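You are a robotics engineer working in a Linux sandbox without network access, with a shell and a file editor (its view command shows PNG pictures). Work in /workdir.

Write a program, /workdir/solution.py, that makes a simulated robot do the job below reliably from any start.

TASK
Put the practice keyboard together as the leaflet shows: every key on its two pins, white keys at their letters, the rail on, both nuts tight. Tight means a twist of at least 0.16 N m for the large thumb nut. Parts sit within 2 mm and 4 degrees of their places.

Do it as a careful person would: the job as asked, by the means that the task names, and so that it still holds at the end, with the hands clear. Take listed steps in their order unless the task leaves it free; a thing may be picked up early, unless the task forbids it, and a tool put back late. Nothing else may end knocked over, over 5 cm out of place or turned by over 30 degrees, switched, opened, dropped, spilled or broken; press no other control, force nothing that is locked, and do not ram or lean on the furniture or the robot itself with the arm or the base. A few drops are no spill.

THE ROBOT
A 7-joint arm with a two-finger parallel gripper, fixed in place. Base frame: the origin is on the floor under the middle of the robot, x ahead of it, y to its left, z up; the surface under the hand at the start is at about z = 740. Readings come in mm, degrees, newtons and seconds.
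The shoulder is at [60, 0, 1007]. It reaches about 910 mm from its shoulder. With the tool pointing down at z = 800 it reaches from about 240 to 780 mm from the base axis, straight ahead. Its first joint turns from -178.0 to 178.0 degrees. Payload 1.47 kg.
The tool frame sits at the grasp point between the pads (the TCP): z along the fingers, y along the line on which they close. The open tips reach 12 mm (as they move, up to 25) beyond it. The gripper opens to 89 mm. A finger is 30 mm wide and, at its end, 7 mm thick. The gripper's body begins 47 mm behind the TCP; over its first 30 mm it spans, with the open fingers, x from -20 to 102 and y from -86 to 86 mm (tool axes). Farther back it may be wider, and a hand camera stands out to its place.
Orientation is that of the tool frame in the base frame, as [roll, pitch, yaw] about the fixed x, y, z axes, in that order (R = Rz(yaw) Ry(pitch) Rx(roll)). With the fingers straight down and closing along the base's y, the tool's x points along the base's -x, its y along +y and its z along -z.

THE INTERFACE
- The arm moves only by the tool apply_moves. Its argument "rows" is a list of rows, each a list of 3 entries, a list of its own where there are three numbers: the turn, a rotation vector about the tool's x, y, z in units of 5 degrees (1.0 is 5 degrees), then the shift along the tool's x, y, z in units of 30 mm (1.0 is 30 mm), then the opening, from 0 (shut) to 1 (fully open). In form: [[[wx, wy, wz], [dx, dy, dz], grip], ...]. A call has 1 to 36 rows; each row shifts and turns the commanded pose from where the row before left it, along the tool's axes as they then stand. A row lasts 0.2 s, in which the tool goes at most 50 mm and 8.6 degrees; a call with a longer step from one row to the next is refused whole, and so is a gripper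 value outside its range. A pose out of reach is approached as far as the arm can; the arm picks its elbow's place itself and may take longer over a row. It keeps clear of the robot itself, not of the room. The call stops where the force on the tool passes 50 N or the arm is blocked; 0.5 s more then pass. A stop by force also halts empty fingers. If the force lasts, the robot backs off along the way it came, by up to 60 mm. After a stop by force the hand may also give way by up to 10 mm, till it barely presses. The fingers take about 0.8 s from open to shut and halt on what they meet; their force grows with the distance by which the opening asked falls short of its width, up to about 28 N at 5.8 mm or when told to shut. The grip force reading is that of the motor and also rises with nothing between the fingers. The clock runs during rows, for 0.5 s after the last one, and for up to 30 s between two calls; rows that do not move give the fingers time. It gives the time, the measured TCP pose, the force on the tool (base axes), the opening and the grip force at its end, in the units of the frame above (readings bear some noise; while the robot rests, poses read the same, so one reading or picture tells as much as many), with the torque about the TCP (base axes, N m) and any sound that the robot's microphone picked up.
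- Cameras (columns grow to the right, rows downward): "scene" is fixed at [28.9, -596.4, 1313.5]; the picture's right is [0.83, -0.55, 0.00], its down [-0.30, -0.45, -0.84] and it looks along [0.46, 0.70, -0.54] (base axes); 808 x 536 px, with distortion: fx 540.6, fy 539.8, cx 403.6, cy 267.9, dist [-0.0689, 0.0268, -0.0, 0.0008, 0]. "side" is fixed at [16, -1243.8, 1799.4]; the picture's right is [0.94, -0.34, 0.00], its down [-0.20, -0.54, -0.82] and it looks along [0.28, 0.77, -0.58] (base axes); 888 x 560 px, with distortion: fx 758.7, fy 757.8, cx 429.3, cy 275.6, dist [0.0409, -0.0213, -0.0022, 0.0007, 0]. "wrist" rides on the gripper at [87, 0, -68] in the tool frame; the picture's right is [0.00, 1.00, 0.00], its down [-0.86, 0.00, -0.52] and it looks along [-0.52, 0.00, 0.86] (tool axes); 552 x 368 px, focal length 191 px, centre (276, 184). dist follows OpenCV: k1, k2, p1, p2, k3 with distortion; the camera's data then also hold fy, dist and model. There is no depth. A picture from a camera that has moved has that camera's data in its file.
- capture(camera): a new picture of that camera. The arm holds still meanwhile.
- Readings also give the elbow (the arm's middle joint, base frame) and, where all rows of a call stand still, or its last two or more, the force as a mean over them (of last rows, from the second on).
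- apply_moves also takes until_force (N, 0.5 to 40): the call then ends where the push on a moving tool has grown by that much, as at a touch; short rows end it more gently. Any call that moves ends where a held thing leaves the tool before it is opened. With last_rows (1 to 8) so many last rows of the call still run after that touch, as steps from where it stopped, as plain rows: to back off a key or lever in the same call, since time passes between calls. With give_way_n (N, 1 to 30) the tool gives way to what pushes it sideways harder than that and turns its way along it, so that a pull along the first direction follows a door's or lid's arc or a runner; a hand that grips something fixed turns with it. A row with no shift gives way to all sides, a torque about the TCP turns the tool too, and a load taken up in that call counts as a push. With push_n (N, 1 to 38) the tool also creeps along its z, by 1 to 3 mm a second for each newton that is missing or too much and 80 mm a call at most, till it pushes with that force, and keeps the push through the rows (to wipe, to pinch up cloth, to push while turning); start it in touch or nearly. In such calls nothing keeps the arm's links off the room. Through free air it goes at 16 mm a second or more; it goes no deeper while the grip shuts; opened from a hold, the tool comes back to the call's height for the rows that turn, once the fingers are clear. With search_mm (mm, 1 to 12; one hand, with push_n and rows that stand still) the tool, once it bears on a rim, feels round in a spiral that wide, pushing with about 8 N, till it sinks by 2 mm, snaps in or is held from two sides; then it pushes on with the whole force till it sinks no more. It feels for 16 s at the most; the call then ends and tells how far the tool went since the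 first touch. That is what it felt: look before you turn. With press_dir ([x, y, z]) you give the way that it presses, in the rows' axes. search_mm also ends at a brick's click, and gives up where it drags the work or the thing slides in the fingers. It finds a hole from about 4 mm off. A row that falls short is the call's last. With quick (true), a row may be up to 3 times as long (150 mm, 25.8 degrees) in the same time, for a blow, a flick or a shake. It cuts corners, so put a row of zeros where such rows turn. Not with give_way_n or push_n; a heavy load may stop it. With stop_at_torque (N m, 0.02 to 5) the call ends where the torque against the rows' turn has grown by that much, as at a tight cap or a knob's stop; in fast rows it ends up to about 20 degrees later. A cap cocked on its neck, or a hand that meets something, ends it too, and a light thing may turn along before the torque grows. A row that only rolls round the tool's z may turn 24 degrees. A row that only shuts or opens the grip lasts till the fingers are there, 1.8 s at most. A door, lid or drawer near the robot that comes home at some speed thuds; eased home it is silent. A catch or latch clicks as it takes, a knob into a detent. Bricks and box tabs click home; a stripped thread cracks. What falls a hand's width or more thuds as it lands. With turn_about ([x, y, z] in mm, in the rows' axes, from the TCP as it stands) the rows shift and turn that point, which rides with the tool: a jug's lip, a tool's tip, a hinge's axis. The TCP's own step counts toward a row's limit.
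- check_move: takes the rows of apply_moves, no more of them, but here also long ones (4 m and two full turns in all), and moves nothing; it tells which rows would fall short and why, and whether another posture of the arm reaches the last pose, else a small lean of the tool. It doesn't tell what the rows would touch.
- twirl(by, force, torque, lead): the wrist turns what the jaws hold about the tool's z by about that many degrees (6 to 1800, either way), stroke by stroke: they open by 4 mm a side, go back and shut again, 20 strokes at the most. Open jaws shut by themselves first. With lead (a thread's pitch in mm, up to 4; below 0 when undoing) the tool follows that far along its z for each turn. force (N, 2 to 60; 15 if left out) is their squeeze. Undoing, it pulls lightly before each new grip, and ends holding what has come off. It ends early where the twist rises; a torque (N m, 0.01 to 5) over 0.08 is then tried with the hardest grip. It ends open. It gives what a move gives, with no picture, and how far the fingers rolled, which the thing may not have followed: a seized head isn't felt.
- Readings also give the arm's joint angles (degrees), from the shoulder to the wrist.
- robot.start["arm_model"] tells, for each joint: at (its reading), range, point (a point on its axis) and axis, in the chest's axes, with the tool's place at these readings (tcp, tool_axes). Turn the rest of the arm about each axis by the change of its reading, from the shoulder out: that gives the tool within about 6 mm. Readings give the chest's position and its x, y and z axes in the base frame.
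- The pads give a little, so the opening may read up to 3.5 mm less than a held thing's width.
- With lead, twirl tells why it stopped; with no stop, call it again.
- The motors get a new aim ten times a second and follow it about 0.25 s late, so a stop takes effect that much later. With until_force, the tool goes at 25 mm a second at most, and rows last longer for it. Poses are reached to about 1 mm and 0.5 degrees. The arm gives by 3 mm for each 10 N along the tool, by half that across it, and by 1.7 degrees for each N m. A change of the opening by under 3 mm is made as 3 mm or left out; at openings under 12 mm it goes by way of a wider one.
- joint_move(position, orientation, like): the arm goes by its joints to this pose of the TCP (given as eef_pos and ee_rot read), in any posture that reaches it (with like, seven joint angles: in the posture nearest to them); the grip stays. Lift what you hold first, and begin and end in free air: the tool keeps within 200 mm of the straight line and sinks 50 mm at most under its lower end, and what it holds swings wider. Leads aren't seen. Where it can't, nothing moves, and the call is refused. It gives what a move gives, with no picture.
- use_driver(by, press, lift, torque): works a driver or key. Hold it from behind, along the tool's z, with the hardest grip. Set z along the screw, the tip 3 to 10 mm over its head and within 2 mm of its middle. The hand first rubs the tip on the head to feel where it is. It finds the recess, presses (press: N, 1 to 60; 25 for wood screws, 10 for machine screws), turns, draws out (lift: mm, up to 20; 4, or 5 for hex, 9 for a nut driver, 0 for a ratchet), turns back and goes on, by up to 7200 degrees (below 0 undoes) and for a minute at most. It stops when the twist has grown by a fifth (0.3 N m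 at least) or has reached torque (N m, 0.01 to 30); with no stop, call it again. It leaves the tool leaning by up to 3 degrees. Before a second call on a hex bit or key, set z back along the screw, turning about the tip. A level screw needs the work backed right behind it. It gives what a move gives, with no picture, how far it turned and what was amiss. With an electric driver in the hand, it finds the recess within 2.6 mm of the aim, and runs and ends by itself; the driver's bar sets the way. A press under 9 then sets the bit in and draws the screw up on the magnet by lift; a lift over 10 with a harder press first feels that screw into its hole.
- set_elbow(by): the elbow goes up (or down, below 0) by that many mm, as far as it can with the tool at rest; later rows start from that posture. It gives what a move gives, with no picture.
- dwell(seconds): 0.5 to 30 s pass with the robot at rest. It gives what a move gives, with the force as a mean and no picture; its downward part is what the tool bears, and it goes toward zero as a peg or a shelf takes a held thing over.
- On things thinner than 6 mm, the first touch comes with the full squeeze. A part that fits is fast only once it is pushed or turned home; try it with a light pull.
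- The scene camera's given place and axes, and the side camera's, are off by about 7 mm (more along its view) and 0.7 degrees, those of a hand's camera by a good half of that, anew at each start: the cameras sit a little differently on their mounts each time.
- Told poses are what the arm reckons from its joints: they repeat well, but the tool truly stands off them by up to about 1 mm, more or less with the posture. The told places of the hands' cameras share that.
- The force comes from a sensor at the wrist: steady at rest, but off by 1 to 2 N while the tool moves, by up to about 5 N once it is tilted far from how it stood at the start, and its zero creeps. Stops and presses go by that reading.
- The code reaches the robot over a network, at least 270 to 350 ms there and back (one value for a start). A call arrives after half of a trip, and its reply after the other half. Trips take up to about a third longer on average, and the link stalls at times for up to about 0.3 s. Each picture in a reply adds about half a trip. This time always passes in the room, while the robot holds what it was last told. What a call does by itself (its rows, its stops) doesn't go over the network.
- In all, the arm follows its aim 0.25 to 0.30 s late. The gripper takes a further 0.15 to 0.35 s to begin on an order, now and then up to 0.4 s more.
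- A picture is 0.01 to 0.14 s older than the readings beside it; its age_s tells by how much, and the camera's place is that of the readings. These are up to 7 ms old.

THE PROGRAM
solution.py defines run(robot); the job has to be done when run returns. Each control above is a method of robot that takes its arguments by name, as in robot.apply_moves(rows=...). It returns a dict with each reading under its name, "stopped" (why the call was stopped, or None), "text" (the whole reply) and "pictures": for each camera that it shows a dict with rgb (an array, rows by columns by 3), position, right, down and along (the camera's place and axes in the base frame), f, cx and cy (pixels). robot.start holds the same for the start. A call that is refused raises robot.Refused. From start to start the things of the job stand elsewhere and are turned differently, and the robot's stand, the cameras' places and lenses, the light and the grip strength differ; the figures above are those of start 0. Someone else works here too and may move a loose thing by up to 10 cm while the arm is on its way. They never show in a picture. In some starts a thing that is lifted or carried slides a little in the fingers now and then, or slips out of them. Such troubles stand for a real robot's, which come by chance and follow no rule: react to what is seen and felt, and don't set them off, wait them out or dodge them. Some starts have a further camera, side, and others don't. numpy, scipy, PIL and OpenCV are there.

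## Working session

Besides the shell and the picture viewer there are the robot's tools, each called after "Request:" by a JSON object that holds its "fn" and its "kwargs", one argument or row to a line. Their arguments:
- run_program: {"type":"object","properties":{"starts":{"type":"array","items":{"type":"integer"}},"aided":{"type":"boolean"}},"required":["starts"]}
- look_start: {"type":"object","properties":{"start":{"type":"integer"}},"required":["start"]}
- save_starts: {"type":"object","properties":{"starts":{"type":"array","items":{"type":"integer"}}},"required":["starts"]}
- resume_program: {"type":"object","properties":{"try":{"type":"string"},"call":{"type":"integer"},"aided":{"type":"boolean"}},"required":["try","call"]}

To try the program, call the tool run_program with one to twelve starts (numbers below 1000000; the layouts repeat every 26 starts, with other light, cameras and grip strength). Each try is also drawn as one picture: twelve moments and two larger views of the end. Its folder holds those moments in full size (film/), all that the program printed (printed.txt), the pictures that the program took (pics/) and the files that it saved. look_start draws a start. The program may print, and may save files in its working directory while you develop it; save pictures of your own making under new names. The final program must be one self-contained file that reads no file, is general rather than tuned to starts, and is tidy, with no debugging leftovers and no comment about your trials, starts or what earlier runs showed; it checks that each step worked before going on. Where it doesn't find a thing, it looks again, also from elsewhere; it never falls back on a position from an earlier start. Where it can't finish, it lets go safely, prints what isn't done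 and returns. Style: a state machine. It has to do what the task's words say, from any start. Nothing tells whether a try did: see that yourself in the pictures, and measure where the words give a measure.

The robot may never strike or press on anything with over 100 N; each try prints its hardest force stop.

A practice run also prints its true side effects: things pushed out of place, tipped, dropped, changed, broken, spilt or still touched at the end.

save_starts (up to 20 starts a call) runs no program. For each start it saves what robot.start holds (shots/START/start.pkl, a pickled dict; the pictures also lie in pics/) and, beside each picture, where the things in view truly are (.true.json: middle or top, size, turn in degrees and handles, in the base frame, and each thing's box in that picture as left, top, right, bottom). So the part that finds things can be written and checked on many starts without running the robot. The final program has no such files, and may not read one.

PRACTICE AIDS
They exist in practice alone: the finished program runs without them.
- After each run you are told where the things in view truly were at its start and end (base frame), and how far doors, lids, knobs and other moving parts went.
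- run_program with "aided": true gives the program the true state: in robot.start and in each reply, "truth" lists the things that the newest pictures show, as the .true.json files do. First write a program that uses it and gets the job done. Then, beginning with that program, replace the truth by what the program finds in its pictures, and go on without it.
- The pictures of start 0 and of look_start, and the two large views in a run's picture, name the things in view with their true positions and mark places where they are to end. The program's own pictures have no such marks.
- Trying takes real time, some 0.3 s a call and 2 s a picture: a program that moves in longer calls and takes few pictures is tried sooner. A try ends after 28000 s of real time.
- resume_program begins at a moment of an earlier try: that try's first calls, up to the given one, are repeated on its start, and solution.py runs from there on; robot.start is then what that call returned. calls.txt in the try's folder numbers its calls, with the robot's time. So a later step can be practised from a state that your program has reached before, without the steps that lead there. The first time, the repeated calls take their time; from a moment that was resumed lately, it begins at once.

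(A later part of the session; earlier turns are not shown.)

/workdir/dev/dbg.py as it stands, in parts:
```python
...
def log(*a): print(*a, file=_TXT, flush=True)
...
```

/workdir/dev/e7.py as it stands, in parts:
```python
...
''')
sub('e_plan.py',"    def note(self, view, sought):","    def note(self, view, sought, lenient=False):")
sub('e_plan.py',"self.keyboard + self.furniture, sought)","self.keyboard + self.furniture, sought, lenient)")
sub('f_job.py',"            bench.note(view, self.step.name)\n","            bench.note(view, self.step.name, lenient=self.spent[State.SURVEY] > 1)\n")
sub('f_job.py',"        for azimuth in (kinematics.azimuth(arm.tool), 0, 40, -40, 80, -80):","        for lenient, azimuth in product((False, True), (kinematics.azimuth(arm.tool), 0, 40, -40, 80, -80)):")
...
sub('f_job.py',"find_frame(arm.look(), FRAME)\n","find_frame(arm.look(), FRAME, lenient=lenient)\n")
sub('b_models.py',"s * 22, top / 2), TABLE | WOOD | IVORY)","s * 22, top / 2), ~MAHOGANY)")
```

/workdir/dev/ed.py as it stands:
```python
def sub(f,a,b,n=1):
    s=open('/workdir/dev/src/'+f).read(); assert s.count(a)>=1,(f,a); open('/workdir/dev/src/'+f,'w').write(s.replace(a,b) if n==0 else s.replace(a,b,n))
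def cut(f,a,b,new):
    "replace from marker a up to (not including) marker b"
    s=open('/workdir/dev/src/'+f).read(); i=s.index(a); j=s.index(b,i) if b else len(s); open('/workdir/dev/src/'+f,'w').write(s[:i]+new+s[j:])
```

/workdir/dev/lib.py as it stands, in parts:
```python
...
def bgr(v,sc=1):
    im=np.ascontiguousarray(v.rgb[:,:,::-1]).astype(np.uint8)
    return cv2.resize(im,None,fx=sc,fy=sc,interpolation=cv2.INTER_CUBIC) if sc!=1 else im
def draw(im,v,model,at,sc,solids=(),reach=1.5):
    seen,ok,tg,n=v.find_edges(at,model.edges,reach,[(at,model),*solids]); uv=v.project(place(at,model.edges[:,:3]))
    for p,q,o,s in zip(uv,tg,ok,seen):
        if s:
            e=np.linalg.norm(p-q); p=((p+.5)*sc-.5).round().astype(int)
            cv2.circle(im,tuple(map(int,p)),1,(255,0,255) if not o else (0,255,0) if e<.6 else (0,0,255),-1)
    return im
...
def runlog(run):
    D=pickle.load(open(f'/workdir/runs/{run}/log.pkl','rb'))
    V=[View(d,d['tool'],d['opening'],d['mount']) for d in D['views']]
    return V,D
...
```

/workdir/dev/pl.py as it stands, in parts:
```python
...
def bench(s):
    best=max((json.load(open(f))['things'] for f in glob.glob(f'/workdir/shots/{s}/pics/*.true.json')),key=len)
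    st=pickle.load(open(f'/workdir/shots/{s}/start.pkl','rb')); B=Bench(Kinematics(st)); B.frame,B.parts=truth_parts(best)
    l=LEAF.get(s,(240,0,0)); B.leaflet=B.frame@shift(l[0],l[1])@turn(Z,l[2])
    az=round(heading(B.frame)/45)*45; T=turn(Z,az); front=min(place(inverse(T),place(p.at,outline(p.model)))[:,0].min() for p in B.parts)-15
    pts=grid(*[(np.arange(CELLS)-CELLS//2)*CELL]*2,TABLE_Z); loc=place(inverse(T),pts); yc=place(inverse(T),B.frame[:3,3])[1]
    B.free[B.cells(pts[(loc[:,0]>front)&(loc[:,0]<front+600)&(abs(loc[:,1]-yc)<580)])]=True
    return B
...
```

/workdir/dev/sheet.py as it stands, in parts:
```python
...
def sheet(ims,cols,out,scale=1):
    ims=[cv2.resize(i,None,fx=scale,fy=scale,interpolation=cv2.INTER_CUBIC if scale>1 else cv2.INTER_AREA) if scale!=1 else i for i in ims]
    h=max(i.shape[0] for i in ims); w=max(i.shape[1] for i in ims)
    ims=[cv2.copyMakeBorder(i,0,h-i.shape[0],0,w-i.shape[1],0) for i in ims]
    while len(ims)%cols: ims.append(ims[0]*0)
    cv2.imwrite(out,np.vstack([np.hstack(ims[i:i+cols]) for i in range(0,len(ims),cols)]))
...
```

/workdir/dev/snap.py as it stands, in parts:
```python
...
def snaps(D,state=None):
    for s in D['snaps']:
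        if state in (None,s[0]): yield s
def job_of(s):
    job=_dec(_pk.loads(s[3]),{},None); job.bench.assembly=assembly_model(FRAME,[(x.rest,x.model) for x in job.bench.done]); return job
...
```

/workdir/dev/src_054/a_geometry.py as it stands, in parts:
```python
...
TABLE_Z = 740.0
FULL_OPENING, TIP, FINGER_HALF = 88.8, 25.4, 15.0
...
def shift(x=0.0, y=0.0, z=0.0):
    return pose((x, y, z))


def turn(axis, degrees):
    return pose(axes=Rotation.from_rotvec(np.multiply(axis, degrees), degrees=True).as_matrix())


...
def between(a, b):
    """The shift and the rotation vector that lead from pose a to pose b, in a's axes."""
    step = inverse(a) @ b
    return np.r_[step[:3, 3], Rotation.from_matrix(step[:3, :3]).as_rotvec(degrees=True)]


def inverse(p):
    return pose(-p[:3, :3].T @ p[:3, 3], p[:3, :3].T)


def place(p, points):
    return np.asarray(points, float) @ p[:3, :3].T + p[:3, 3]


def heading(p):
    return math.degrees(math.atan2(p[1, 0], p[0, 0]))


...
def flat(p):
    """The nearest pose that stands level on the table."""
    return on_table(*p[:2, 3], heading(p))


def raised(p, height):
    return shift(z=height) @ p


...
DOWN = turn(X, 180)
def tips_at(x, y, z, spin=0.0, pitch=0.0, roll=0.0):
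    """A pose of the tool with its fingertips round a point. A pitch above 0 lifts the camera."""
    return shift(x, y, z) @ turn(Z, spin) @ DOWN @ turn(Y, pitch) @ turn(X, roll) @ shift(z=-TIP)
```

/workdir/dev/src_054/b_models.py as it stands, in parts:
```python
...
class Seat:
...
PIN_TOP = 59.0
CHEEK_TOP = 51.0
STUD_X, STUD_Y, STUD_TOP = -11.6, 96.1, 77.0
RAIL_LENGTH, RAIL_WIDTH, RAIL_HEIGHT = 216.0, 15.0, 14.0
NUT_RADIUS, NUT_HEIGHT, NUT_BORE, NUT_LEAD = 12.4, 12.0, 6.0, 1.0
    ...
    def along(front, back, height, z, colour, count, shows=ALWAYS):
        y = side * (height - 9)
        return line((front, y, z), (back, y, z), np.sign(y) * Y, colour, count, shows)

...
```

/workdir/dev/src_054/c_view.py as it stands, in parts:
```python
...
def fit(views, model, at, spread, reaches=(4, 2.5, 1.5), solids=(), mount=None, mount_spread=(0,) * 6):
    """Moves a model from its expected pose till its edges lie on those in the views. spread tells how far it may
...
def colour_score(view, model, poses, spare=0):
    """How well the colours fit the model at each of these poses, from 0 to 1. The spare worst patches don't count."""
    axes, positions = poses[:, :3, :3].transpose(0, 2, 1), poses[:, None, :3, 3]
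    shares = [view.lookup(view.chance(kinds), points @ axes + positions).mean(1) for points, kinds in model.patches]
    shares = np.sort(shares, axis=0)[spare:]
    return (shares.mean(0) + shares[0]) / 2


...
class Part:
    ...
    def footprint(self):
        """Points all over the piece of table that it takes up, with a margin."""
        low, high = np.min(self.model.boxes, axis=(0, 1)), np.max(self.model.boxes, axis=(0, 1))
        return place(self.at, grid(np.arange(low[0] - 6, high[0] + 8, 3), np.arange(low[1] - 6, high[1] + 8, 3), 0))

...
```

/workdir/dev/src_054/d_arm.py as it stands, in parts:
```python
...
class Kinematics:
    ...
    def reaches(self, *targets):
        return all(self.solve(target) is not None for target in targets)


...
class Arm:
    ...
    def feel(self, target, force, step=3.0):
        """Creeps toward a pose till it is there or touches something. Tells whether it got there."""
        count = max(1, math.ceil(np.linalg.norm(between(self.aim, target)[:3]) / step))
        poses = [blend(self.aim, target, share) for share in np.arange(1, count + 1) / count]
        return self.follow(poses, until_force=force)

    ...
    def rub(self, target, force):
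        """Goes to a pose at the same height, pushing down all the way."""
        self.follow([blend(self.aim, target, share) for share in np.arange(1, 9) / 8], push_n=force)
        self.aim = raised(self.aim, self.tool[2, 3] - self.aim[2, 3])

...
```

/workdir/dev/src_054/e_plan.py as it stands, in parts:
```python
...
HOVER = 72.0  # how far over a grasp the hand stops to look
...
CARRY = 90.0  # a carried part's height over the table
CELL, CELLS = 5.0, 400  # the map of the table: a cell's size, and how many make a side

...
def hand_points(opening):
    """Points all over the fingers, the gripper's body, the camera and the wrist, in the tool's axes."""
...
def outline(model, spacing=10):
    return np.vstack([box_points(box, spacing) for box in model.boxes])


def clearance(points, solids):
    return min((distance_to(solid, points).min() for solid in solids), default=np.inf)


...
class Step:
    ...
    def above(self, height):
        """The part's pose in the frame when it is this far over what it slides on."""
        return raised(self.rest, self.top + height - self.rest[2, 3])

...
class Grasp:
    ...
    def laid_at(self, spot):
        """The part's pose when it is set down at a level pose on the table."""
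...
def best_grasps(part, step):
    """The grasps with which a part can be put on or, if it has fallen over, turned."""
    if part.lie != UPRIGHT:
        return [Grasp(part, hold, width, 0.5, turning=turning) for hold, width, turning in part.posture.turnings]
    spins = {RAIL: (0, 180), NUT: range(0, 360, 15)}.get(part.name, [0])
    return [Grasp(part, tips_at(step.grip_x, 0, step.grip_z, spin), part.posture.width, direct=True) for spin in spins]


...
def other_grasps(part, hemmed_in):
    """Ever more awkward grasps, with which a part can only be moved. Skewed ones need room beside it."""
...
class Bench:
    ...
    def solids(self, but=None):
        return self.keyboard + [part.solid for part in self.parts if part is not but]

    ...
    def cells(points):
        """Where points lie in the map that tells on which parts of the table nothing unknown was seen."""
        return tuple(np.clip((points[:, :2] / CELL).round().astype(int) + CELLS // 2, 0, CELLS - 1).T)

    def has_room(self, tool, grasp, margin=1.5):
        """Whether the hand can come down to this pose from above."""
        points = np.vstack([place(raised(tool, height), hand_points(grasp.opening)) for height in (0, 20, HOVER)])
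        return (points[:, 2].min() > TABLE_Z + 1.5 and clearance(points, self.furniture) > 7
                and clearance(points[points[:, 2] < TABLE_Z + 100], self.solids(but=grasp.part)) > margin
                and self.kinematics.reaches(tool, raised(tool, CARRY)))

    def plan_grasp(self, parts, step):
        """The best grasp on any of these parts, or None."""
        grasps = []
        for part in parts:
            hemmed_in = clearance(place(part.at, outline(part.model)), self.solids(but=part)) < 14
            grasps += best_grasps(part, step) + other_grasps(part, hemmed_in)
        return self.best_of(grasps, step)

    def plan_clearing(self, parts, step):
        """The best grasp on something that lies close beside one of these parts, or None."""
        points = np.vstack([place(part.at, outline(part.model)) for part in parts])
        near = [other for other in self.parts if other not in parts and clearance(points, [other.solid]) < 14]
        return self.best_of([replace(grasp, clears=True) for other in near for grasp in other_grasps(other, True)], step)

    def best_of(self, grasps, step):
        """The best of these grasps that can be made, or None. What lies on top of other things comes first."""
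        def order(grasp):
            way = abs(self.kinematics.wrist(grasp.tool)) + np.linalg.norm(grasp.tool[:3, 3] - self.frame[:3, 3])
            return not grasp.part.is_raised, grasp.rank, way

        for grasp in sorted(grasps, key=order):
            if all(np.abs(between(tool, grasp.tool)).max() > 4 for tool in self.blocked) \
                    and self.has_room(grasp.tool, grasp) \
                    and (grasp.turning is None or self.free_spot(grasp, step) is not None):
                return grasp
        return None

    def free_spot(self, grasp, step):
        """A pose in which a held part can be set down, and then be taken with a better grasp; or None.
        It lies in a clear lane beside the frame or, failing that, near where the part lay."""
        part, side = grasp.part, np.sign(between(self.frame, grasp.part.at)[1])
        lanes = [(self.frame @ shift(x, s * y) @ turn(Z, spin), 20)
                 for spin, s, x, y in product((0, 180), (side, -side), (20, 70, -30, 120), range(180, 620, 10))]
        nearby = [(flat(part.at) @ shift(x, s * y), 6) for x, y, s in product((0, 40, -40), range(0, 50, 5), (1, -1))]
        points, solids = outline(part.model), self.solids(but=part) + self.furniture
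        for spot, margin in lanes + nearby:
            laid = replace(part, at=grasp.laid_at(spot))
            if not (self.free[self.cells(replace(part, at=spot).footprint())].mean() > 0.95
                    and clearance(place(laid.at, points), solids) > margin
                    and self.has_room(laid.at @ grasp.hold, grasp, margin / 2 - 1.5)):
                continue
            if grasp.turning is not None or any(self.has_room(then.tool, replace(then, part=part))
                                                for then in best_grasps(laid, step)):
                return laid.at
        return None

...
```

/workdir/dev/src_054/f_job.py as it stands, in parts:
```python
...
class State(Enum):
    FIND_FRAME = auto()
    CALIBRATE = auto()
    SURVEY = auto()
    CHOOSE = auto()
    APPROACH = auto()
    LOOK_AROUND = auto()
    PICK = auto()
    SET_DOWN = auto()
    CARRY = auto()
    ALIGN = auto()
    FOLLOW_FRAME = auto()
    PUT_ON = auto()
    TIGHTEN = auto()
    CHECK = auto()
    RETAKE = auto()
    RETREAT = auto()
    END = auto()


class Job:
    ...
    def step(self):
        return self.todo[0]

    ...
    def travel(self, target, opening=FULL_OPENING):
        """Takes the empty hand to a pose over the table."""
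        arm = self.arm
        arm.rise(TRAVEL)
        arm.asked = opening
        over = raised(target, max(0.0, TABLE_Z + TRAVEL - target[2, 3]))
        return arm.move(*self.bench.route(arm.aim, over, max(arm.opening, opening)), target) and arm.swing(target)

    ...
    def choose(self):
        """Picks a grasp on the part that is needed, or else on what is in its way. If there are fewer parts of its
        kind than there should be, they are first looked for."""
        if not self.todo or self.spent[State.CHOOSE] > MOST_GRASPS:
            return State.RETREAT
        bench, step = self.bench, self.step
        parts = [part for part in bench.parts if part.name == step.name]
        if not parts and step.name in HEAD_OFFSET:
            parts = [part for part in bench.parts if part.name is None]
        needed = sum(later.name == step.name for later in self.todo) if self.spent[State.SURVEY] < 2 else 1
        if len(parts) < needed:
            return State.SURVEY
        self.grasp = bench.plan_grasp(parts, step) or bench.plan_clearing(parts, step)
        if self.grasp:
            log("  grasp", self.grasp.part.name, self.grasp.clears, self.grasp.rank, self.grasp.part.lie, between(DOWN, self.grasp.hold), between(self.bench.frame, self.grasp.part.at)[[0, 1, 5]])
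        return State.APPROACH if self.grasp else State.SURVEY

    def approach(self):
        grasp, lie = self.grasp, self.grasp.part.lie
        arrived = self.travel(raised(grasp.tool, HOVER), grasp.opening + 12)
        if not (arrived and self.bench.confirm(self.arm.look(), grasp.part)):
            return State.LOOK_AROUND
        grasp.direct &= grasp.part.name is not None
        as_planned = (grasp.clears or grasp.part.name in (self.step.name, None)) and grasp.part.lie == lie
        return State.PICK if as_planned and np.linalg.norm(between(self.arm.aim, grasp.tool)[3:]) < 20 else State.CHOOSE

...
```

View /workdir/v/a.png

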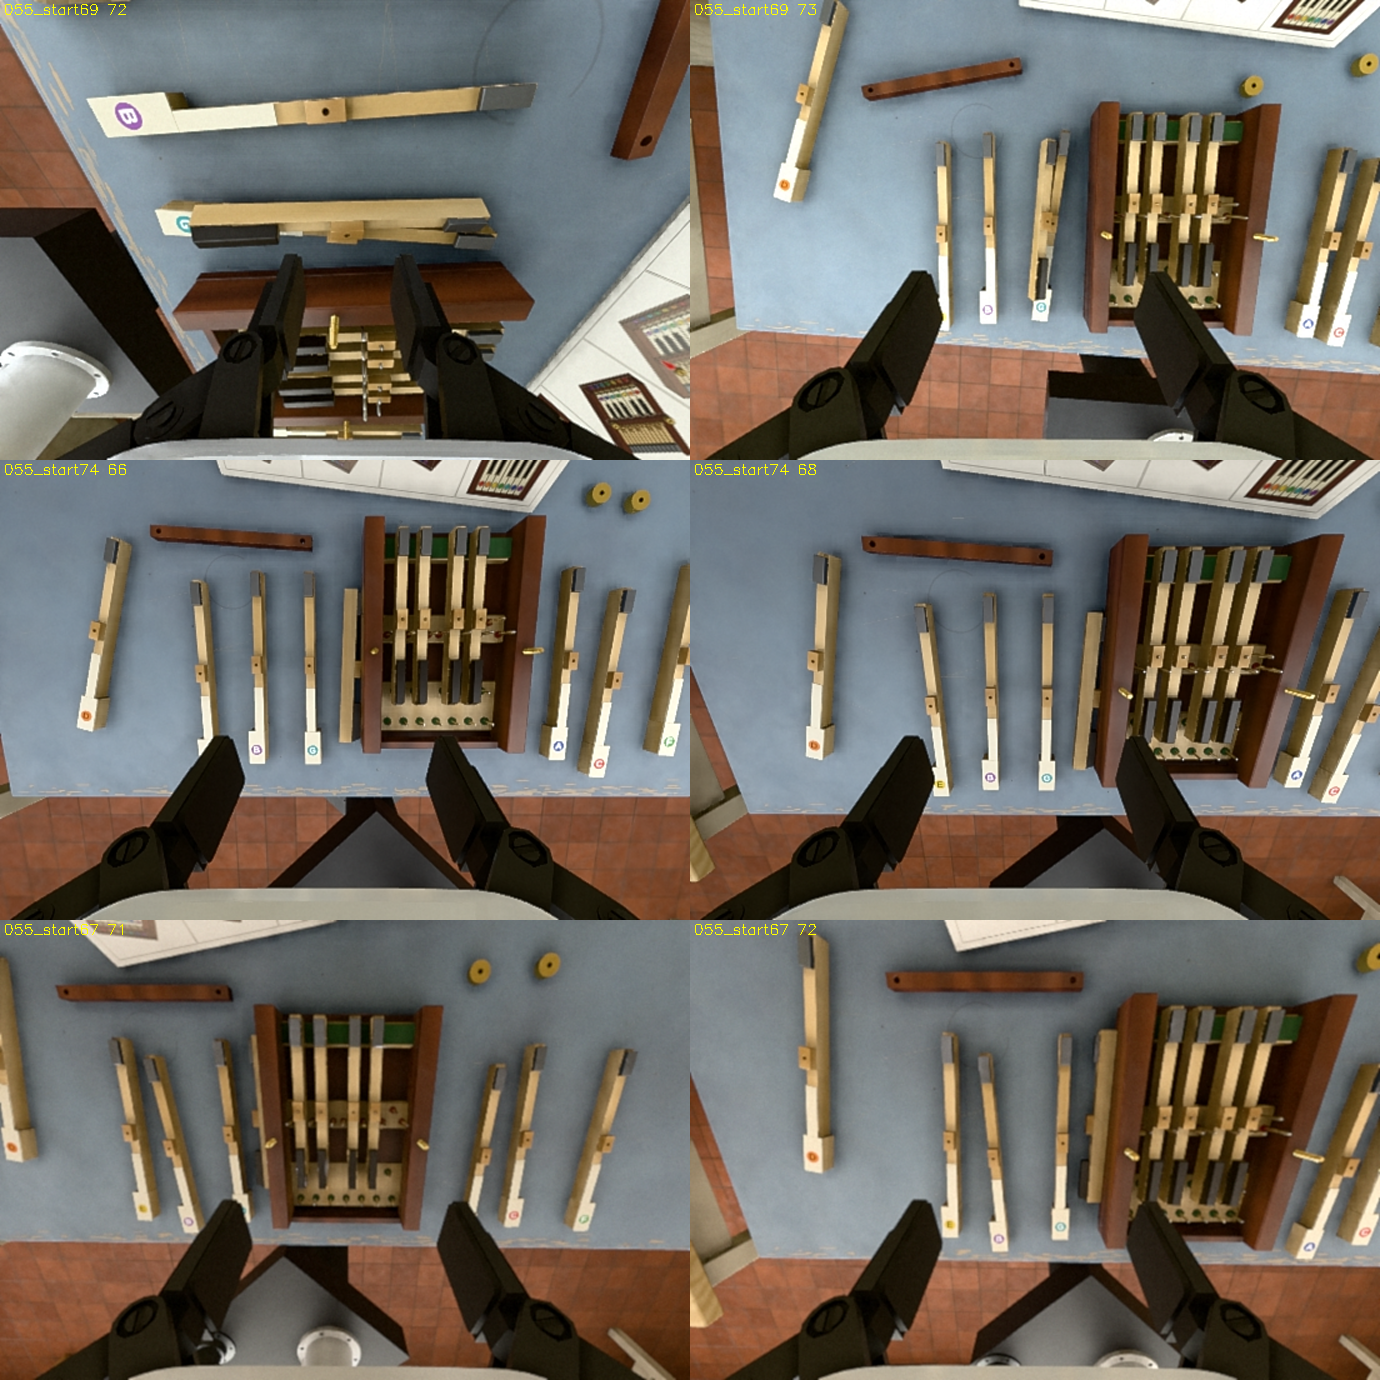

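```bash
cd /workdir/dev; cat lib.py | head -70; cat dbg.py; cat mres.py; cat snap.py | head -50; cat mk.sh; cat ed.py
```

```text
import glob,pickle,sys
exec(''.join(open(f).read() for f in sorted(glob.glob('/workdir/dev/src/*.py'))))
np.set_printoptions(precision=2,suppress=True,linewidth=160)
from sheet import sheet
STARTS=[0,1,2,5,7,10,15,17,19,20,21,24]
def mkview(d,mount=NOMINAL_MOUNT):
    p=d['pictures']['wrist']; A=np.array([p['right'],p['down'],p['along']]).T
    R=Rotation.from_matrix(A@NOMINAL_MOUNT[:3,:3].T).as_matrix()
    return View(p,pose(d['eef_pos'],R),d['opening'],mount)
def logs(s): return dict(pickle.load(open(f'/workdir/runs/005_start{s}/log.pkl','rb'))), pickle.load(open(f'/workdir/runs/005_start{s}/truth.pkl','rb'))
def bgr(v,sc=1):
    im=np.ascontiguousarray(v.rgb[:,:,::-1]).astype(np.uint8)
    return cv2.resize(im,None,fx=sc,fy=sc,interpolation=cv2.INTER_CUBIC) if sc!=1 else im
def draw(im,v,model,at,sc,solids=(),reach=1.5):
    seen,ok,tg,n=v.find_edges(at,model.edges,reach,[(at,model),*solids]); uv=v.project(place(at,model.edges[:,:3]))
    for p,q,o,s in zip(uv,tg,ok,seen):
        if s:
            e=np.linalg.norm(p-q); p=((p+.5)*sc-.5).round().astype(int)
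            cv2.circle(im,tuple(map(int,p)),1,(255,0,255) if not o else (0,255,0) if e<.6 else (0,0,255),-1)
    return im
def hand_outline(im,v,sc):
    c,_=cv2.findContours(cv2.resize((~v.clear).astype(np.uint8),None,fx=sc,fy=sc,interpolation=cv2.INTER_NEAREST),cv2.RETR_LIST,cv2.CHAIN_APPROX_NONE); cv2.drawContours(im,c,-1,(255,255,0),1); return im
def runlog(run):
    D=pickle.load(open(f'/workdir/runs/{run}/log.pkl','rb'))
    V=[View(d,d['tool'],d['opening'],d['mount']) for d in D['views']]
    return V,D
def show(V,idx,cols=3,sc=1,out='/workdir/v/a.png',crop=None):
    ims=[]
    for i in idx:
        im=bgr(V[i],sc)
        if crop: im=np.ascontiguousarray(im[crop[0]*sc:crop[1]*sc,crop[2]*sc:crop[3]*sc])
        cv2.putText(im,str(i),(3,14),0,.5,(0,255,255),1); ims.append(im)
    sheet(ims,cols,out)


# ---- development hooks
import pickle as _pk, base64 as _b64
np.set_printoptions(precision=2, suppress=True, linewidth=170)
_LOG, _SNAP, _RESUME = [], [], None
_look = Arm.look
_TXT = open('log.txt', 'w')
def log(*a): print(*a, file=_TXT, flush=True)
def _dbg_look(self):
    v = _look(self)
    _LOG.append(dict(rgb=v.rgb.astype(np.uint8), f=v.focal, cx=v.centre[0] + .5, cy=v.centre[1] + .5, tool=v.tool, opening=v.opening, mount=self.mount, clock=self.reading['clock'], truth=self.robot.truth))
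    log(f'   [pic {len(_LOG) - 1}]')
    return v
Arm.look = _dbg_look
class _Proxy:
    def __init__(self, robot): self._r, self.n, self.start, self.Refused, self.truth = robot, 0, robot.start, robot.Refused, None
    def __getattr__(self, name):
        f = getattr(self._r, name)
        def g(**k):
            self.n += 1; r = f(**k)
            self.truth = r.pop('truth', None)
            if r.get('stopped'): log(f'    <{name}: {r["stopped"][:110]}>')
            snd = [l for l in r['text'].split('\n') if 'sound' in l or 'heard' in l]
            if snd: log('    <sound>', snd)
            return r
        return g
def _enc(o, seen):
    if id(o) in seen: return ('ref', seen[id(o)])
    if isinstance(o, State): return ('state', o.name)
    if isinstance(o, _Proxy): return ('robot',)
    if type(o).__name__ in ('Job', 'Arm', 'Bench', 'Kinematics', 'Step', 'Grasp', 'Part'):
        seen[id(o)] = k = len(seen)
        return ('obj', k, type(o).__name__, {a: _enc(b, seen) for a, b in vars(o).items() if a not in ('reading', 'assembly')})
    if isinstance(o, Counter): return ('counter', {k.name: v for k, v in o.items()})
    if isinstance(o, list): return ('list', [_enc(x, seen) for x in o])
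    if isinstance(o, np.ndarray) and o.dtype == bool: return ('bits', np.packbits(o), o.shape)
    return ('raw', o.copy() if hasattr(o, 'copy') else o)
def _dec(e, seen, robot):
    if e[0] == 'ref': return seen[e[1]]
    if e[0] == 'state': return State[e[1]]
    if e[0] == 'counter': return Counter({State[k]: v for k, v in e[1].items()})
    if e[0] == 'robot': return robot
    if e[0] == 'list': return [_dec(x, seen, robot) for x in e[1]]
    if e[0] == 'bits': return np.unpackbits(e[1]).reshape(e[2]) > 0
    if e[0] == 'raw': return e[1]
    o = seen[e[1]] = object.__new__(globals()[e[2]]); vars(o).update({a: _dec(b, seen, robot) for a, b in e[3].items()}); return o
def _hook(name):
    f = getattr(Job, name)
    def g(self):
        _SNAP.append((name.upper(), self.robot.n, self.arm.reading['clock'], _pk.dumps(_enc(self, {}))))
        log(f"#{self.robot.n} {self.arm.reading['clock']:.0f}s {name.upper()}", self.todo[0].name if self.todo else '')
        return f(self)
    setattr(Job, name, g)
for _s in State:
    if hasattr(Job, _s.name.lower()): _hook(_s.name.lower())
def run(robot):
    robot = _Proxy(robot); job = Job(robot)
    try:
        if _RESUME:
            state, n, blob = _RESUME; fresh = job
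            job = _dec(_pk.loads(_b64.b64decode(blob)), {}, robot); job.arm.reading = robot.start; robot.n = n
            for a, b in ((job, fresh), (job.arm, fresh.arm), (job.bench, fresh.bench)):
                for k, v in vars(b).items(): vars(a).setdefault(k, v)
            for p in job.bench.parts + job.bench.mistaken + ([job.grasp.part] if job.grasp else []): vars(p).setdefault('lie', 0)
            job.bench.assembly = assembly_model(FRAME, [(s.rest, s.model) for s in job.bench.done])
            if 'experiment' in globals(): experiment(job)
            else: job.run(State[state])
        else:
            job.run()
    finally:
        _pk.dump(dict(views=_LOG, frame=job.bench.frame, leaflet=job.bench.leaflet, snaps=_SNAP), open('log.pkl', 'wb'))
# mres.py RUN:CALL ... -> solution that resumes at whichever snapshot matches the clock, and runs till all keys of that kind are on
import sys,pickle,base64,subprocess
T=[]
for a in sys.argv[1:]:
    r,c=a.split(':'); S=pickle.load(open(f'/workdir/runs/{r}/log.pkl','rb'))['snaps']
    s=[x for x in S if x[1]>=int(c)][0]; T.append((s[2],(s[0],s[1],base64.b64encode(s[3])))); print(r,s[:3])
open('/tmp/res_tail.py','w').write(f'''
_ALL = {T!r}
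_run0 = run
def run(robot):
    global _RESUME
    _RESUME = min(_ALL, key=lambda t: abs(t[0] - robot.start["clock"]))[1]
    _run0(robot)
def experiment(job):
    job.todo = [s for s in job.todo if s.name == job.step.name]
    job.run(State[_RESUME[0]])
''')
subprocess.run(['/workdir/dev/mk.sh','dbg.py','/tmp/res_tail.py'])
exec(open("/workdir/dev/lib.py").read())
import os; _cwd=os.getcwd(); os.chdir('/tmp'); exec(open('/workdir/dev/dbg.py').read()); os.chdir(_cwd)
def log(*a): pass
def snaps(D,state=None):
    for s in D['snaps']:
        if state in (None,s[0]): yield s
def job_of(s):
    job=_dec(_pk.loads(s[3]),{},None); job.bench.assembly=assembly_model(FRAME,[(x.rest,x.model) for x in job.bench.done]); return job
def after(V,D,s): return next(i for i,d in enumerate(D['views']) if d['clock']>=s[2])
#!/bin/bash
cd /workdir/dev; cat src/*.py "$@" > /workdir/solution.py; python -m py_compile /workdir/solution.py && wc -l /workdir/solution.py
def sub(f,a,b,n=1):
    s=open('/workdir/dev/src/'+f).read(); assert s.count(a)>=1,(f,a); open('/workdir/dev/src/'+f,'w').write(s.replace(a,b) if n==0 else s.replace(a,b,n))
def cut(f,a,b,new):
    "replace from marker a up to (not including) marker b"
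    s=open('/workdir/dev/src/'+f).read(); i=s.index(a); j=s.index(b,i) if b else len(s); open('/workdir/dev/src/'+f,'w').write(s[:i]+new+s[j:])
```

```bash
cd /workdir/dev; cat > q1.py <<'E'
exec(open('/workdir/dev/snap.py').read())
import time
V,D=runlog('055_start69')
s=[x for x in snaps(D,'APPROACH')][-1]; job=job_of(s); part=job.grasp.part; b=job.bench
print(s[:3], between(b.frame,part.at), part.lie, part.trust)
view=V[72]; solids=b.solids(but=part)
ims=[]
for roll in (0,-15,15,-30,30,-45,45):
    t=time.time()
    starts=(part.at@shift(z=z)@turn(Y,pitch)@turn(X,roll) for z,pitch in product((0,8,18),(0,-7,7)))
    fits=[fit([view],part.model,st,(8,8,8,6,5,3),(14,9,6,4,2.5,1.5),solids) for st in starts]
    f=max(fits,key=lambda f:min(f.match,f.lengthwise))
    print(roll,between(b.frame,f.at),round(f.match,2),round(f.lengthwise,2),f.count,round(colour_score(view,part.model,f.at[None])[0],2),round(time.time()-t,1))
    ims.append(draw(bgr(view,3),view,part.model,f.at,3,solids)[380:700,300:1300])
sheet(ims,2,'/workdir/v/a.png')
tr=D['views'][72]['truth']
for t in tr:
    if 'black' in str(t): print(str(t)[:300])
print(b.frame[:3,3],heading(b.frame))
E
python q1.py
```

```text
('APPROACH', 267, 628.4) [  4.83 169.52   0.    -0.    -0.    -3.7 ] 0 2.8208333333333333
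0 [  6.57 173.83  21.59  11.64  -1.54  -6.38] 0.56 0.67 54 0.79 0.3
-15 [  5.91 170.13  20.59  -2.86  -2.32  -5.54] 0.57 0.88 55 0.8 0.2
15 [  5.05 173.39  19.81  14.96  -8.24  -0.47] 0.57 0.67 55 0.8 0.3
-30 [ -7.68 215.58 103.09 -23.97  24.06  -6.44] 0.45 0.33 43 0.23 0.2
30 [  6.01 173.79  20.63  15.21  -4.28  -3.76] 0.59 0.67 57 0.79 0.2
-45 [ 18.26 181.11  30.01 -27.88   3.87  -2.12] 0.66 0.17 63 0.2 0.2
45 [  4.5  166.95   0.85  48.57   0.68  -1.38] 0.9 1.0 18 0.17 0.2
{'name': 'black key', 'centre': [450.0, 247.0, 767.0], 'size': [12.0, 220.0, 31.0], 'yaw': -94.0, 'tilt': 27, 'foot_top_z': [740.0, 794.0]}
{'name': 'black key', 'centre': [487.0, 42.0, 783.0], 'size': [12.0, 220.0, 31.0], 'yaw': -87.0, 'tilt': 0, 'foot_top_z': [768.0, 799.0]}
{'name': 'black key', 'centre': [482.0, 139.0, 783.0], 'size': [12.0, 220.0, 31.0], 'yaw': -87.0, 'tilt': 0, 'foot_top_z': [768.0, 799.0]}
{'name': 'black key', 'centre': [483.0, 111.0, 783.0], 'size': [12.0, 220.0, 31.0], 'yaw': -87.0, 'tilt': 0, 'foot_top_z': [768.0, 799.0]}
{'name': 'black key', 'centre': [485.0, 69.0, 783.0], 'size': [12.0, 220.0, 31.0], 'yaw': -87.0, 'tilt': 0, 'foot_top_z': [768.0, 799.0]}
[456.12  75.65 740.  ] 3.723235219835485
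```

View /workdir/v/a.png

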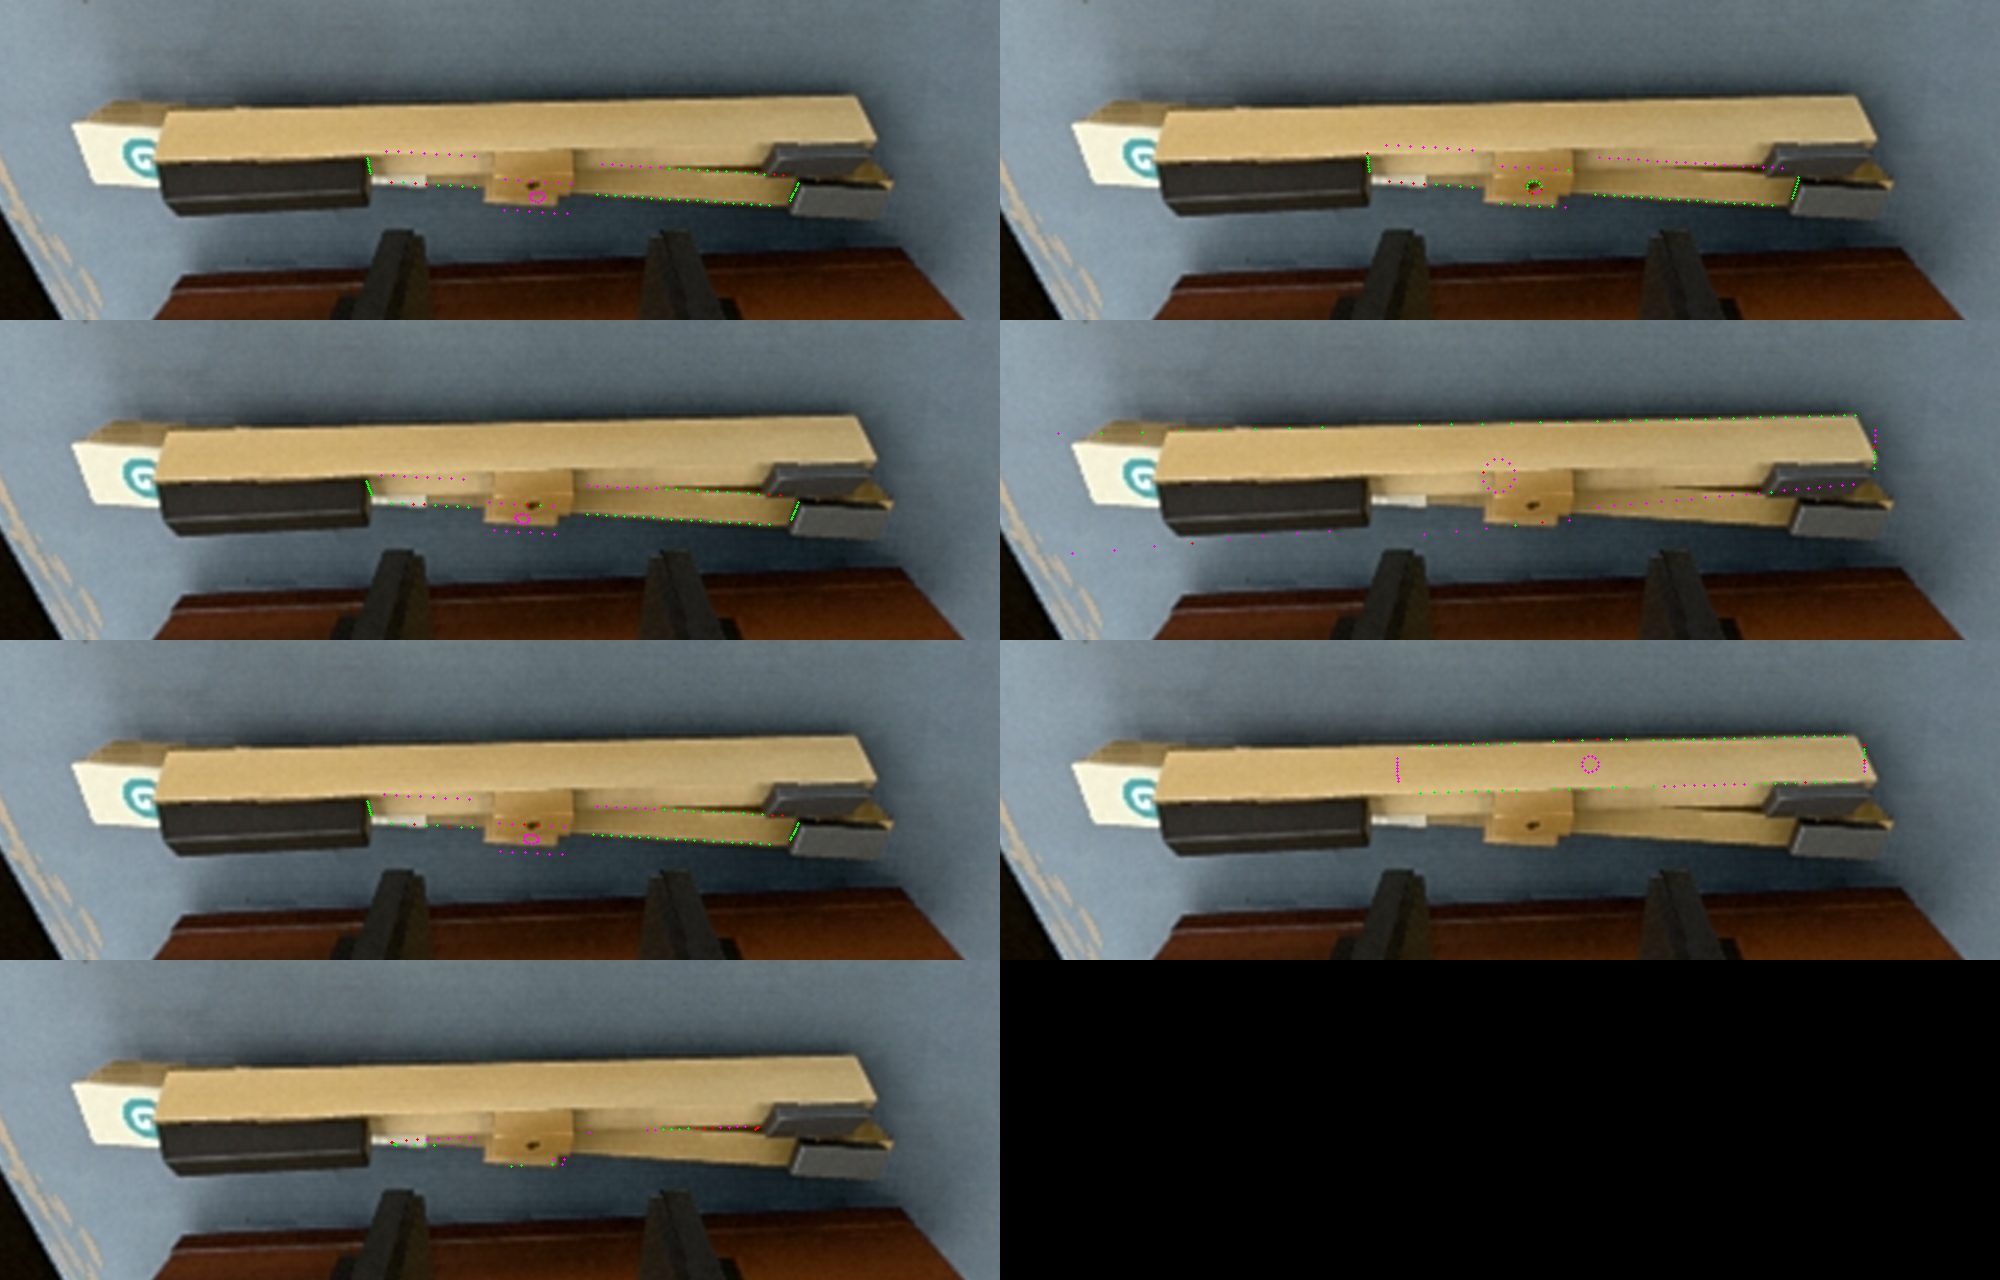

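```bash
cd /workdir/dev; cat > /tmp/ed1.py <<'E'
import sys; sys.path.insert(0,'/workdir/dev')
from ed import *
sub('e_plan.py','''CELL, CELLS =''','''DRAG = 30.0  # how far a part is drawn over the table to free it
CELL, CELLS =''')
sub('e_plan.py','''    def has_room(self, tool, grasp, margin=1.5):
        """Whether the hand can come down to this pose from above."""
        points = np.vstack([place(raised(tool, height), hand_points(grasp.opening)) for height in (0, 20, HOVER)])
        return (points[:, 2].min() > TABLE_Z + 1.5 and clearance(points, self.furniture) > 7
                and clearance(points[points[:, 2] < TABLE_Z + 100], self.solids(but=grasp.part)) > margin
                and self.kinematics.reaches(tool, raised(tool, CARRY)))
''','''    def has_room(self, tool, opening, solids, margin=1.5):
        """Whether the hand can come down to this pose from above."""
        points = np.vstack([place(raised(tool, height), hand_points(opening)) for height in (0, 20, HOVER)])
        return (points[:, 2].min() > TABLE_Z + 1.5 and clearance(points, self.furniture) > 7
                and clearance(points[points[:, 2] < TABLE_Z + 100], solids) > margin
                and self.kinematics.reaches(tool, raised(tool, CARRY)))
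''')
sub('e_plan.py','''        return self.best_of([replace(grasp, clears=True) for other in near for grasp in other_grasps(other, True)], step)
''','''        grasps = [replace(grasp, clears=True) for other in near for grasp in other_grasps(other, hemmed_in=True)]
        return self.best_of(grasps, step)

    def plan_drag(self, name):
        """A pose for the shut fingers on what may be a part of this name, and the way in which to draw that away
        from the frame; or None."""
        parts = sorted((part for part in self.parts + self.mistaken if part.name == name), key=lambda p: -p.trust)
        for part, out, spin in product(parts, (0, 5, 10), (0, 90, -90, 180)):
            local = place(inverse(self.frame), part.at[:3, 3])
            away = self.frame[:3, :3] @ (local - np.clip(local, -FRAME_REACH, FRAME_REACH))
            away /= np.linalg.norm(away) + 1e-9
            tool = shift(*(out * away)) @ flat(part.at) @ tips_at(0, 0, 7, spin)
            if self.free[self.cells(part.footprint() + 2 * DRAG * away)].mean() > 0.6 \\
                    and all(self.has_room(shift(*(way * away)) @ tool, 0, self.keyboard) for way in (0, DRAG)):
                return tool, DRAG * away
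        return None
''')
sub('e_plan.py','self.has_room(grasp.tool, grasp) \\','self.has_room(grasp.tool, grasp.opening, self.solids(but=grasp.part)) \\')
cut('e_plan.py','        points, solids = outline(part.model), self.solids(but=part) + self.furniture','        return None\n\n    def route','''        points, solids = outline(part.model), self.solids(but=part)
        for spot, margin in lanes + nearby:
            laid = replace(part, at=grasp.laid_at(spot))
            if not (self.free[self.cells(replace(part, at=spot).footprint())].mean() > 0.95
                    and clearance(place(laid.at, points), solids + self.furniture) > margin
                    and self.has_room(laid.at @ grasp.hold, grasp.opening, solids, margin / 2 - 1.5)):
                continue
            if grasp.turning is not None \\
                    or any(self.has_room(then.tool, then.opening, solids) for then in best_grasps(laid, step)):
                return laid.at
''')
sub('b_models.py','CHEEK_TOP = 51.0\n','CHEEK_TOP = 51.0\nFRAME_REACH = np.array([146.0, 107.0, 77.0])\n')
sub('f_job.py','    PICK = auto()\n','    DRAG = auto()\n    PICK = auto()\n')
cut('f_job.py','        if len(parts) < needed:','    def approach','''        if len(parts) >= needed:
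            self.grasp = bench.plan_grasp(parts, step) or bench.plan_clearing(parts, step)
            if self.grasp:
                log("  grasp", self.grasp.part.name, self.grasp.clears, self.grasp.rank, self.grasp.part.lie, between(DOWN, self.grasp.hold), between(self.bench.frame, self.grasp.part.at)[[0, 1, 5]])
                return State.APPROACH
        return State.DRAG if self.spent[State.SURVEY] > self.spent[State.DRAG] + 1 else State.SURVEY

    def drag(self):
        """Frees a part that can't be taken as it lies: the shut fingers press on it and draw it along."""
        arm, plan = self.arm, self.bench.plan_drag(self.step.name)
        if plan is None:
            return State.SURVEY
        tool, way = plan
        if self.travel(raised(tool, HOVER), 0) and not arm.feel(tool, 3):
            log("  touch", between(self.bench.frame, arm.tool @ shift(z=TIP)), arm.force)
            arm.rub(shift(*way) @ arm.aim, 4)
            log("  dragged", between(self.bench.frame, arm.tool @ shift(z=TIP)), arm.force)
        self.bench.mistaken.clear()
        return State.LOOK_AROUND

''')
E
python /tmp/ed1.py; cat fin.py; grep -n "has_room" *.py | grep -v "^src" | cut -c1-60 | head; ls ../runs | awk -F_ '$1>=48' | tr '\n' ' '; echo; for r in $(ls ../runs | awk -F_ '$1>=48'); do if [ -s ../runs/$r/printed.txt ]; then echo $r $(head -2 ../runs/$r/printed.txt | tr '\n' ' '); fi; done; for s in 69 74 67; do grep -E "SURVEY|RETREAT" ../runs/055_start$s/log.txt | tail -6 | tr '\n' ' '; echo; done
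```

```text
import glob,re
text=''.join(open(f).read() for f in sorted(glob.glob('/workdir/dev/src/*.py')))
text=text.replace('        if self.grasp:\n            log(','        log(')
text=text.replace('    def run(self, state=State.FIND_FRAME):\n','    def run(self):\n        state = State.FIND_FRAME\n')
text=''.join(l for l in text.splitlines(True) if not re.match(r'\s*log\(',l))
open('/workdir/solution.py','w').write(text)
048_start320 048_start60 048_start61 048_start62 048_start63 048_start64 049_start320 050_start61 051_start60 052_start64 053_start61 054_start61 055_start56 055_start65 055_start67 055_start69 055_start71 055_start74 
048_start320 Not done: black key Not done: C key
048_start60 Not done: black key Not done: C key
048_start61 Not done: black key Not done: C key
048_start64 Not done: D key Not done: E key
050_start61 Not done: black key
053_start61 Not done: black key
055_start67 Not done: black key Not done: C key
055_start69 Not done: black key Not done: C key
055_start74 Not done: black key Not done: C key
#186 369s SURVEY black #208 424s SURVEY black #230 510s SURVEY black #252 585s SURVEY black #274 671s SURVEY black #274 671s RETREAT black 
#200 426s SURVEY black #215 462s SURVEY black #263 600s SURVEY black #278 643s SURVEY black #293 712s SURVEY black #293 712s RETREAT black 
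#240 541s SURVEY black #256 576s SURVEY black #271 621s SURVEY black #286 695s SURVEY black #301 762s SURVEY black #301 762s RETREAT black 
```

```bash
cd /workdir/dev; sed -i "/if self.grasp/d" fin.py; grep -E "SURVEY|RETREAT|DROP" ../runs/053_start61/log.txt | tr '\n' ' '; echo; head -3 ../runs/053_start61/calls.txt;  cat > q2.py <<'E'
exec(open('/workdir/dev/snap.py').read())
for r in ('055_start69','055_start74','055_start67','053_start61'):
    V,D=runlog(r)
    for s in list(snaps(D,'SURVEY'))[-4:]:
        job=job_of(s); b=job.bench
        p=b.plan_drag(job.step.name)
        print(r,s[1],job.spent[State.SURVEY],[(q.lie,between(b.frame,q.at)[[0,1,2,5]].round().tolist(),round(q.trust,1)) for q in b.parts+b.mistaken if q.name==job.step.name], None if p is None else (between(b.frame,p[0]@shift(z=TIP)@DOWN).round(),p[1].round()))
E
python q2.py
```

```text
#214 432s SURVEY black #229 476s SURVEY black #264 607s SURVEY black #300 717s SURVEY black #300 717s RETREAT black 
1 2.7 s joint_move
2 3.1 s capture
3 6.6 s apply_moves
055_start69 208 2 [(0, [5.0, 170.0, -0.0, -4.0], np.float64(2.8))] (array([  5., 170.,   7.,  -0.,   0.,  -4.]), array([-2., 30.,  0.]))
055_start69 230 3 [(0, [4.0, 169.0, 0.0, -4.0], np.float64(2.6))] (array([  4., 169.,   7.,  -0.,   0.,  -4.]), array([-2., 30.,  0.]))
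055_start69 252 4 [(0, [4.0, 169.0, -0.0, -4.0], np.float64(2.9))] (array([  4., 169.,   7.,  -0.,   0.,  -4.]), array([-2., 30.,  0.]))
055_start69 274 5 [(0, [5.0, 170.0, 0.0, -4.0], np.float64(2.8))] (array([  5., 170.,   7.,  -0.,   0.,  -4.]), array([-2., 30.,  0.]))
055_start74 215 2 [] None
055_start74 263 3 [(2, [-35.0, 126.0, 0.0, -2.0], 3.2)] (array([-35., 126.,   7.,  -0.,  -0.,  88.]), array([-21.,  21.,   0.]))
055_start74 278 4 [(2, [-35.0, 126.0, 0.0, -2.0], 3.2)] (array([-35., 126.,   7.,  -0.,  -0.,  88.]), array([-21.,  21.,   0.]))
055_start74 293 5 [(2, [-35.0, 126.0, 0.0, -2.0], 3.2)] (array([-35., 126.,   7.,  -0.,  -0.,  88.]), array([-21.,  21.,   0.]))
055_start67 256 2 [(1, [12.0, 118.0, 0.0, -1.0], np.float64(2.2))] (array([ 12., 128.,   7.,  -0.,   0.,  -1.]), array([-21.,  21.,   0.]))
055_start67 271 3 [(1, [12.0, 118.0, 0.0, -0.0], np.float64(2.5))] (array([ 12., 128.,   7.,  -0.,   0.,  -0.]), array([-21.,  21.,   0.]))
055_start67 286 4 [(1, [12.0, 118.0, 0.0, -0.0], np.float64(2.5))] (array([ 12., 128.,   7.,  -0.,   0.,  -0.]), array([-21.,  21.,   0.]))
055_start67 301 5 [(1, [12.0, 118.0, 0.0, -0.0], np.float64(2.5))] (array([ 12., 128.,   7.,  -0.,   0.,  -0.]), array([-21.,  21.,   0.]))
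053_start61 214 2 [(1, [-53.0, 122.0, -0.0, 3.0], np.float64(2.4))] (array([-53., 127.,   7.,  -0.,  -0.,  93.]), array([-20.,  23.,   0.]))
053_start61 229 3 [(2, [-46.0, 121.0, -0.0, 5.0], np.float64(2.4))] (array([-46., 126.,   7.,  -0.,  -0.,  95.]), array([-20.,  23.,   0.]))
053_start61 264 4 [(0, [-131.0, 124.0, 0.0, 176.0], np.float64(2.7))] (array([-131.,  129.,    7.,   -0.,   -0.,  176.]), array([-20.,  23.,   0.]))
053_start61 300 5 [(3, [-81.0, 121.0, 10.0, -4.0], np.float64(3.4)), (0, [-131.0, 124.0, 0.0, 176.0], np.float64(2.8)), (0, [-139.0, 125.0, 0.0, 176.0], np.float64(2.5))] (array([-81., 126.,   7.,  -0.,  -0.,  86.]), array([-20.,  23.,   0.]))
```

```bash
cd /workdir/dev; python mres.py 055_start69:208 055_start74:263 055_start67:256 053_start61:214
```

```text
1820 /workdir/solution.py
055_start69 ('CHOOSE', 208, 423.8)
055_start74 ('CHOOSE', 263, 600.0)
055_start67 ('CHOOSE', 256, 576.4)
053_start61 ('CHOOSE', 214, 432.4)
```

Request:
{"fn": "resume_program", "kwargs": {
  "try": "055_start69",
  "call": 208,
  "aided": true
}}

```text
start 69: the program ran to its end; ended at 565 s after 38 calls; force stops 0; side effects: none; picture: runs/056_start69/film.png
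truly, at the start (base frame, mm): key frame middle [457.0, 76.0, 779.0], turned -87.0 degrees; white c key middle [430.0, -202.0, 753.0], turned -93.0 degrees; black key middle [450.0, 277.0, 755.0], turned -90.0 degrees; white d key middle [583.0, 573.0, 753.0], turned -107.0 degrees; black key middle [460.0, -349.0, 755.0], turned -100.0 degrees; white e key middle [412.0, 392.0, 753.0], turned -87.0 degrees; white f key middle [427.0, -290.0, 753.0], turned -93.0 degrees; black key middle [385.0, -99.0, 755.0], turned -82.0 degrees; white g key middle [437.0, 234.0, 753.0], turned -94.0 degrees; black key middle [450.0, -241.0, 755.0], turned -90.0 degrees; white a key middle [441.0, -150.0, 753.0], turned -91.0 degrees; black key middle [389.0, 465.0, 755.0], turned -77.0 degrees; white b key middle [427.0, 327.0, 753.0], turned -86.0 degrees; key stop rail middle [629.0, 398.0, 747.0], turned 103.0 degrees; large thumb nut middle [648.0, -18.0, 746.0], turned 115.0 degrees; large thumb nut middle [684.0, -163.0, 746.0], turned -79.0 degrees
truly, at the end (base frame, mm): key frame middle [457.0, 76.0, 779.0], turned -87.0 degrees; white c key middle [430.0, -202.0, 753.0], turned -93.0 degrees; black key middle [449.0, 262.0, 755.0], turned -94.0 degrees; white d key middle [583.0, 573.0, 753.0], turned -107.0 degrees; black key middle [431.0, -331.0, 757.0], turned 95.0 degrees; white e key middle [412.0, 392.0, 753.0], turned -87.0 degrees; white f key middle [427.0, -290.0, 753.0], turned -93.0 degrees; black key middle [482.0, 138.0, 783.0], turned -87.0 degrees; white g key middle [437.0, 233.0, 753.0], turned -94.0 degrees; black key middle [483.0, 110.0, 783.0], turned -87.0 degrees; white a key middle [441.0, -150.0, 753.0], turned -91.0 degrees; black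 key middle [382.0, 454.0, 746.0], turned -84.0 degrees; white b key middle [427.0, 327.0, 753.0], turned -86.0 degrees; key stop rail middle [629.0, 398.0, 747.0], turned 103.0 degrees; large thumb nut middle [648.0, -18.0, 746.0], turned 115.0 degrees; large thumb nut middle [684.0, -163.0, 746.0], turned -79.0 degrees
Not done: black key
```

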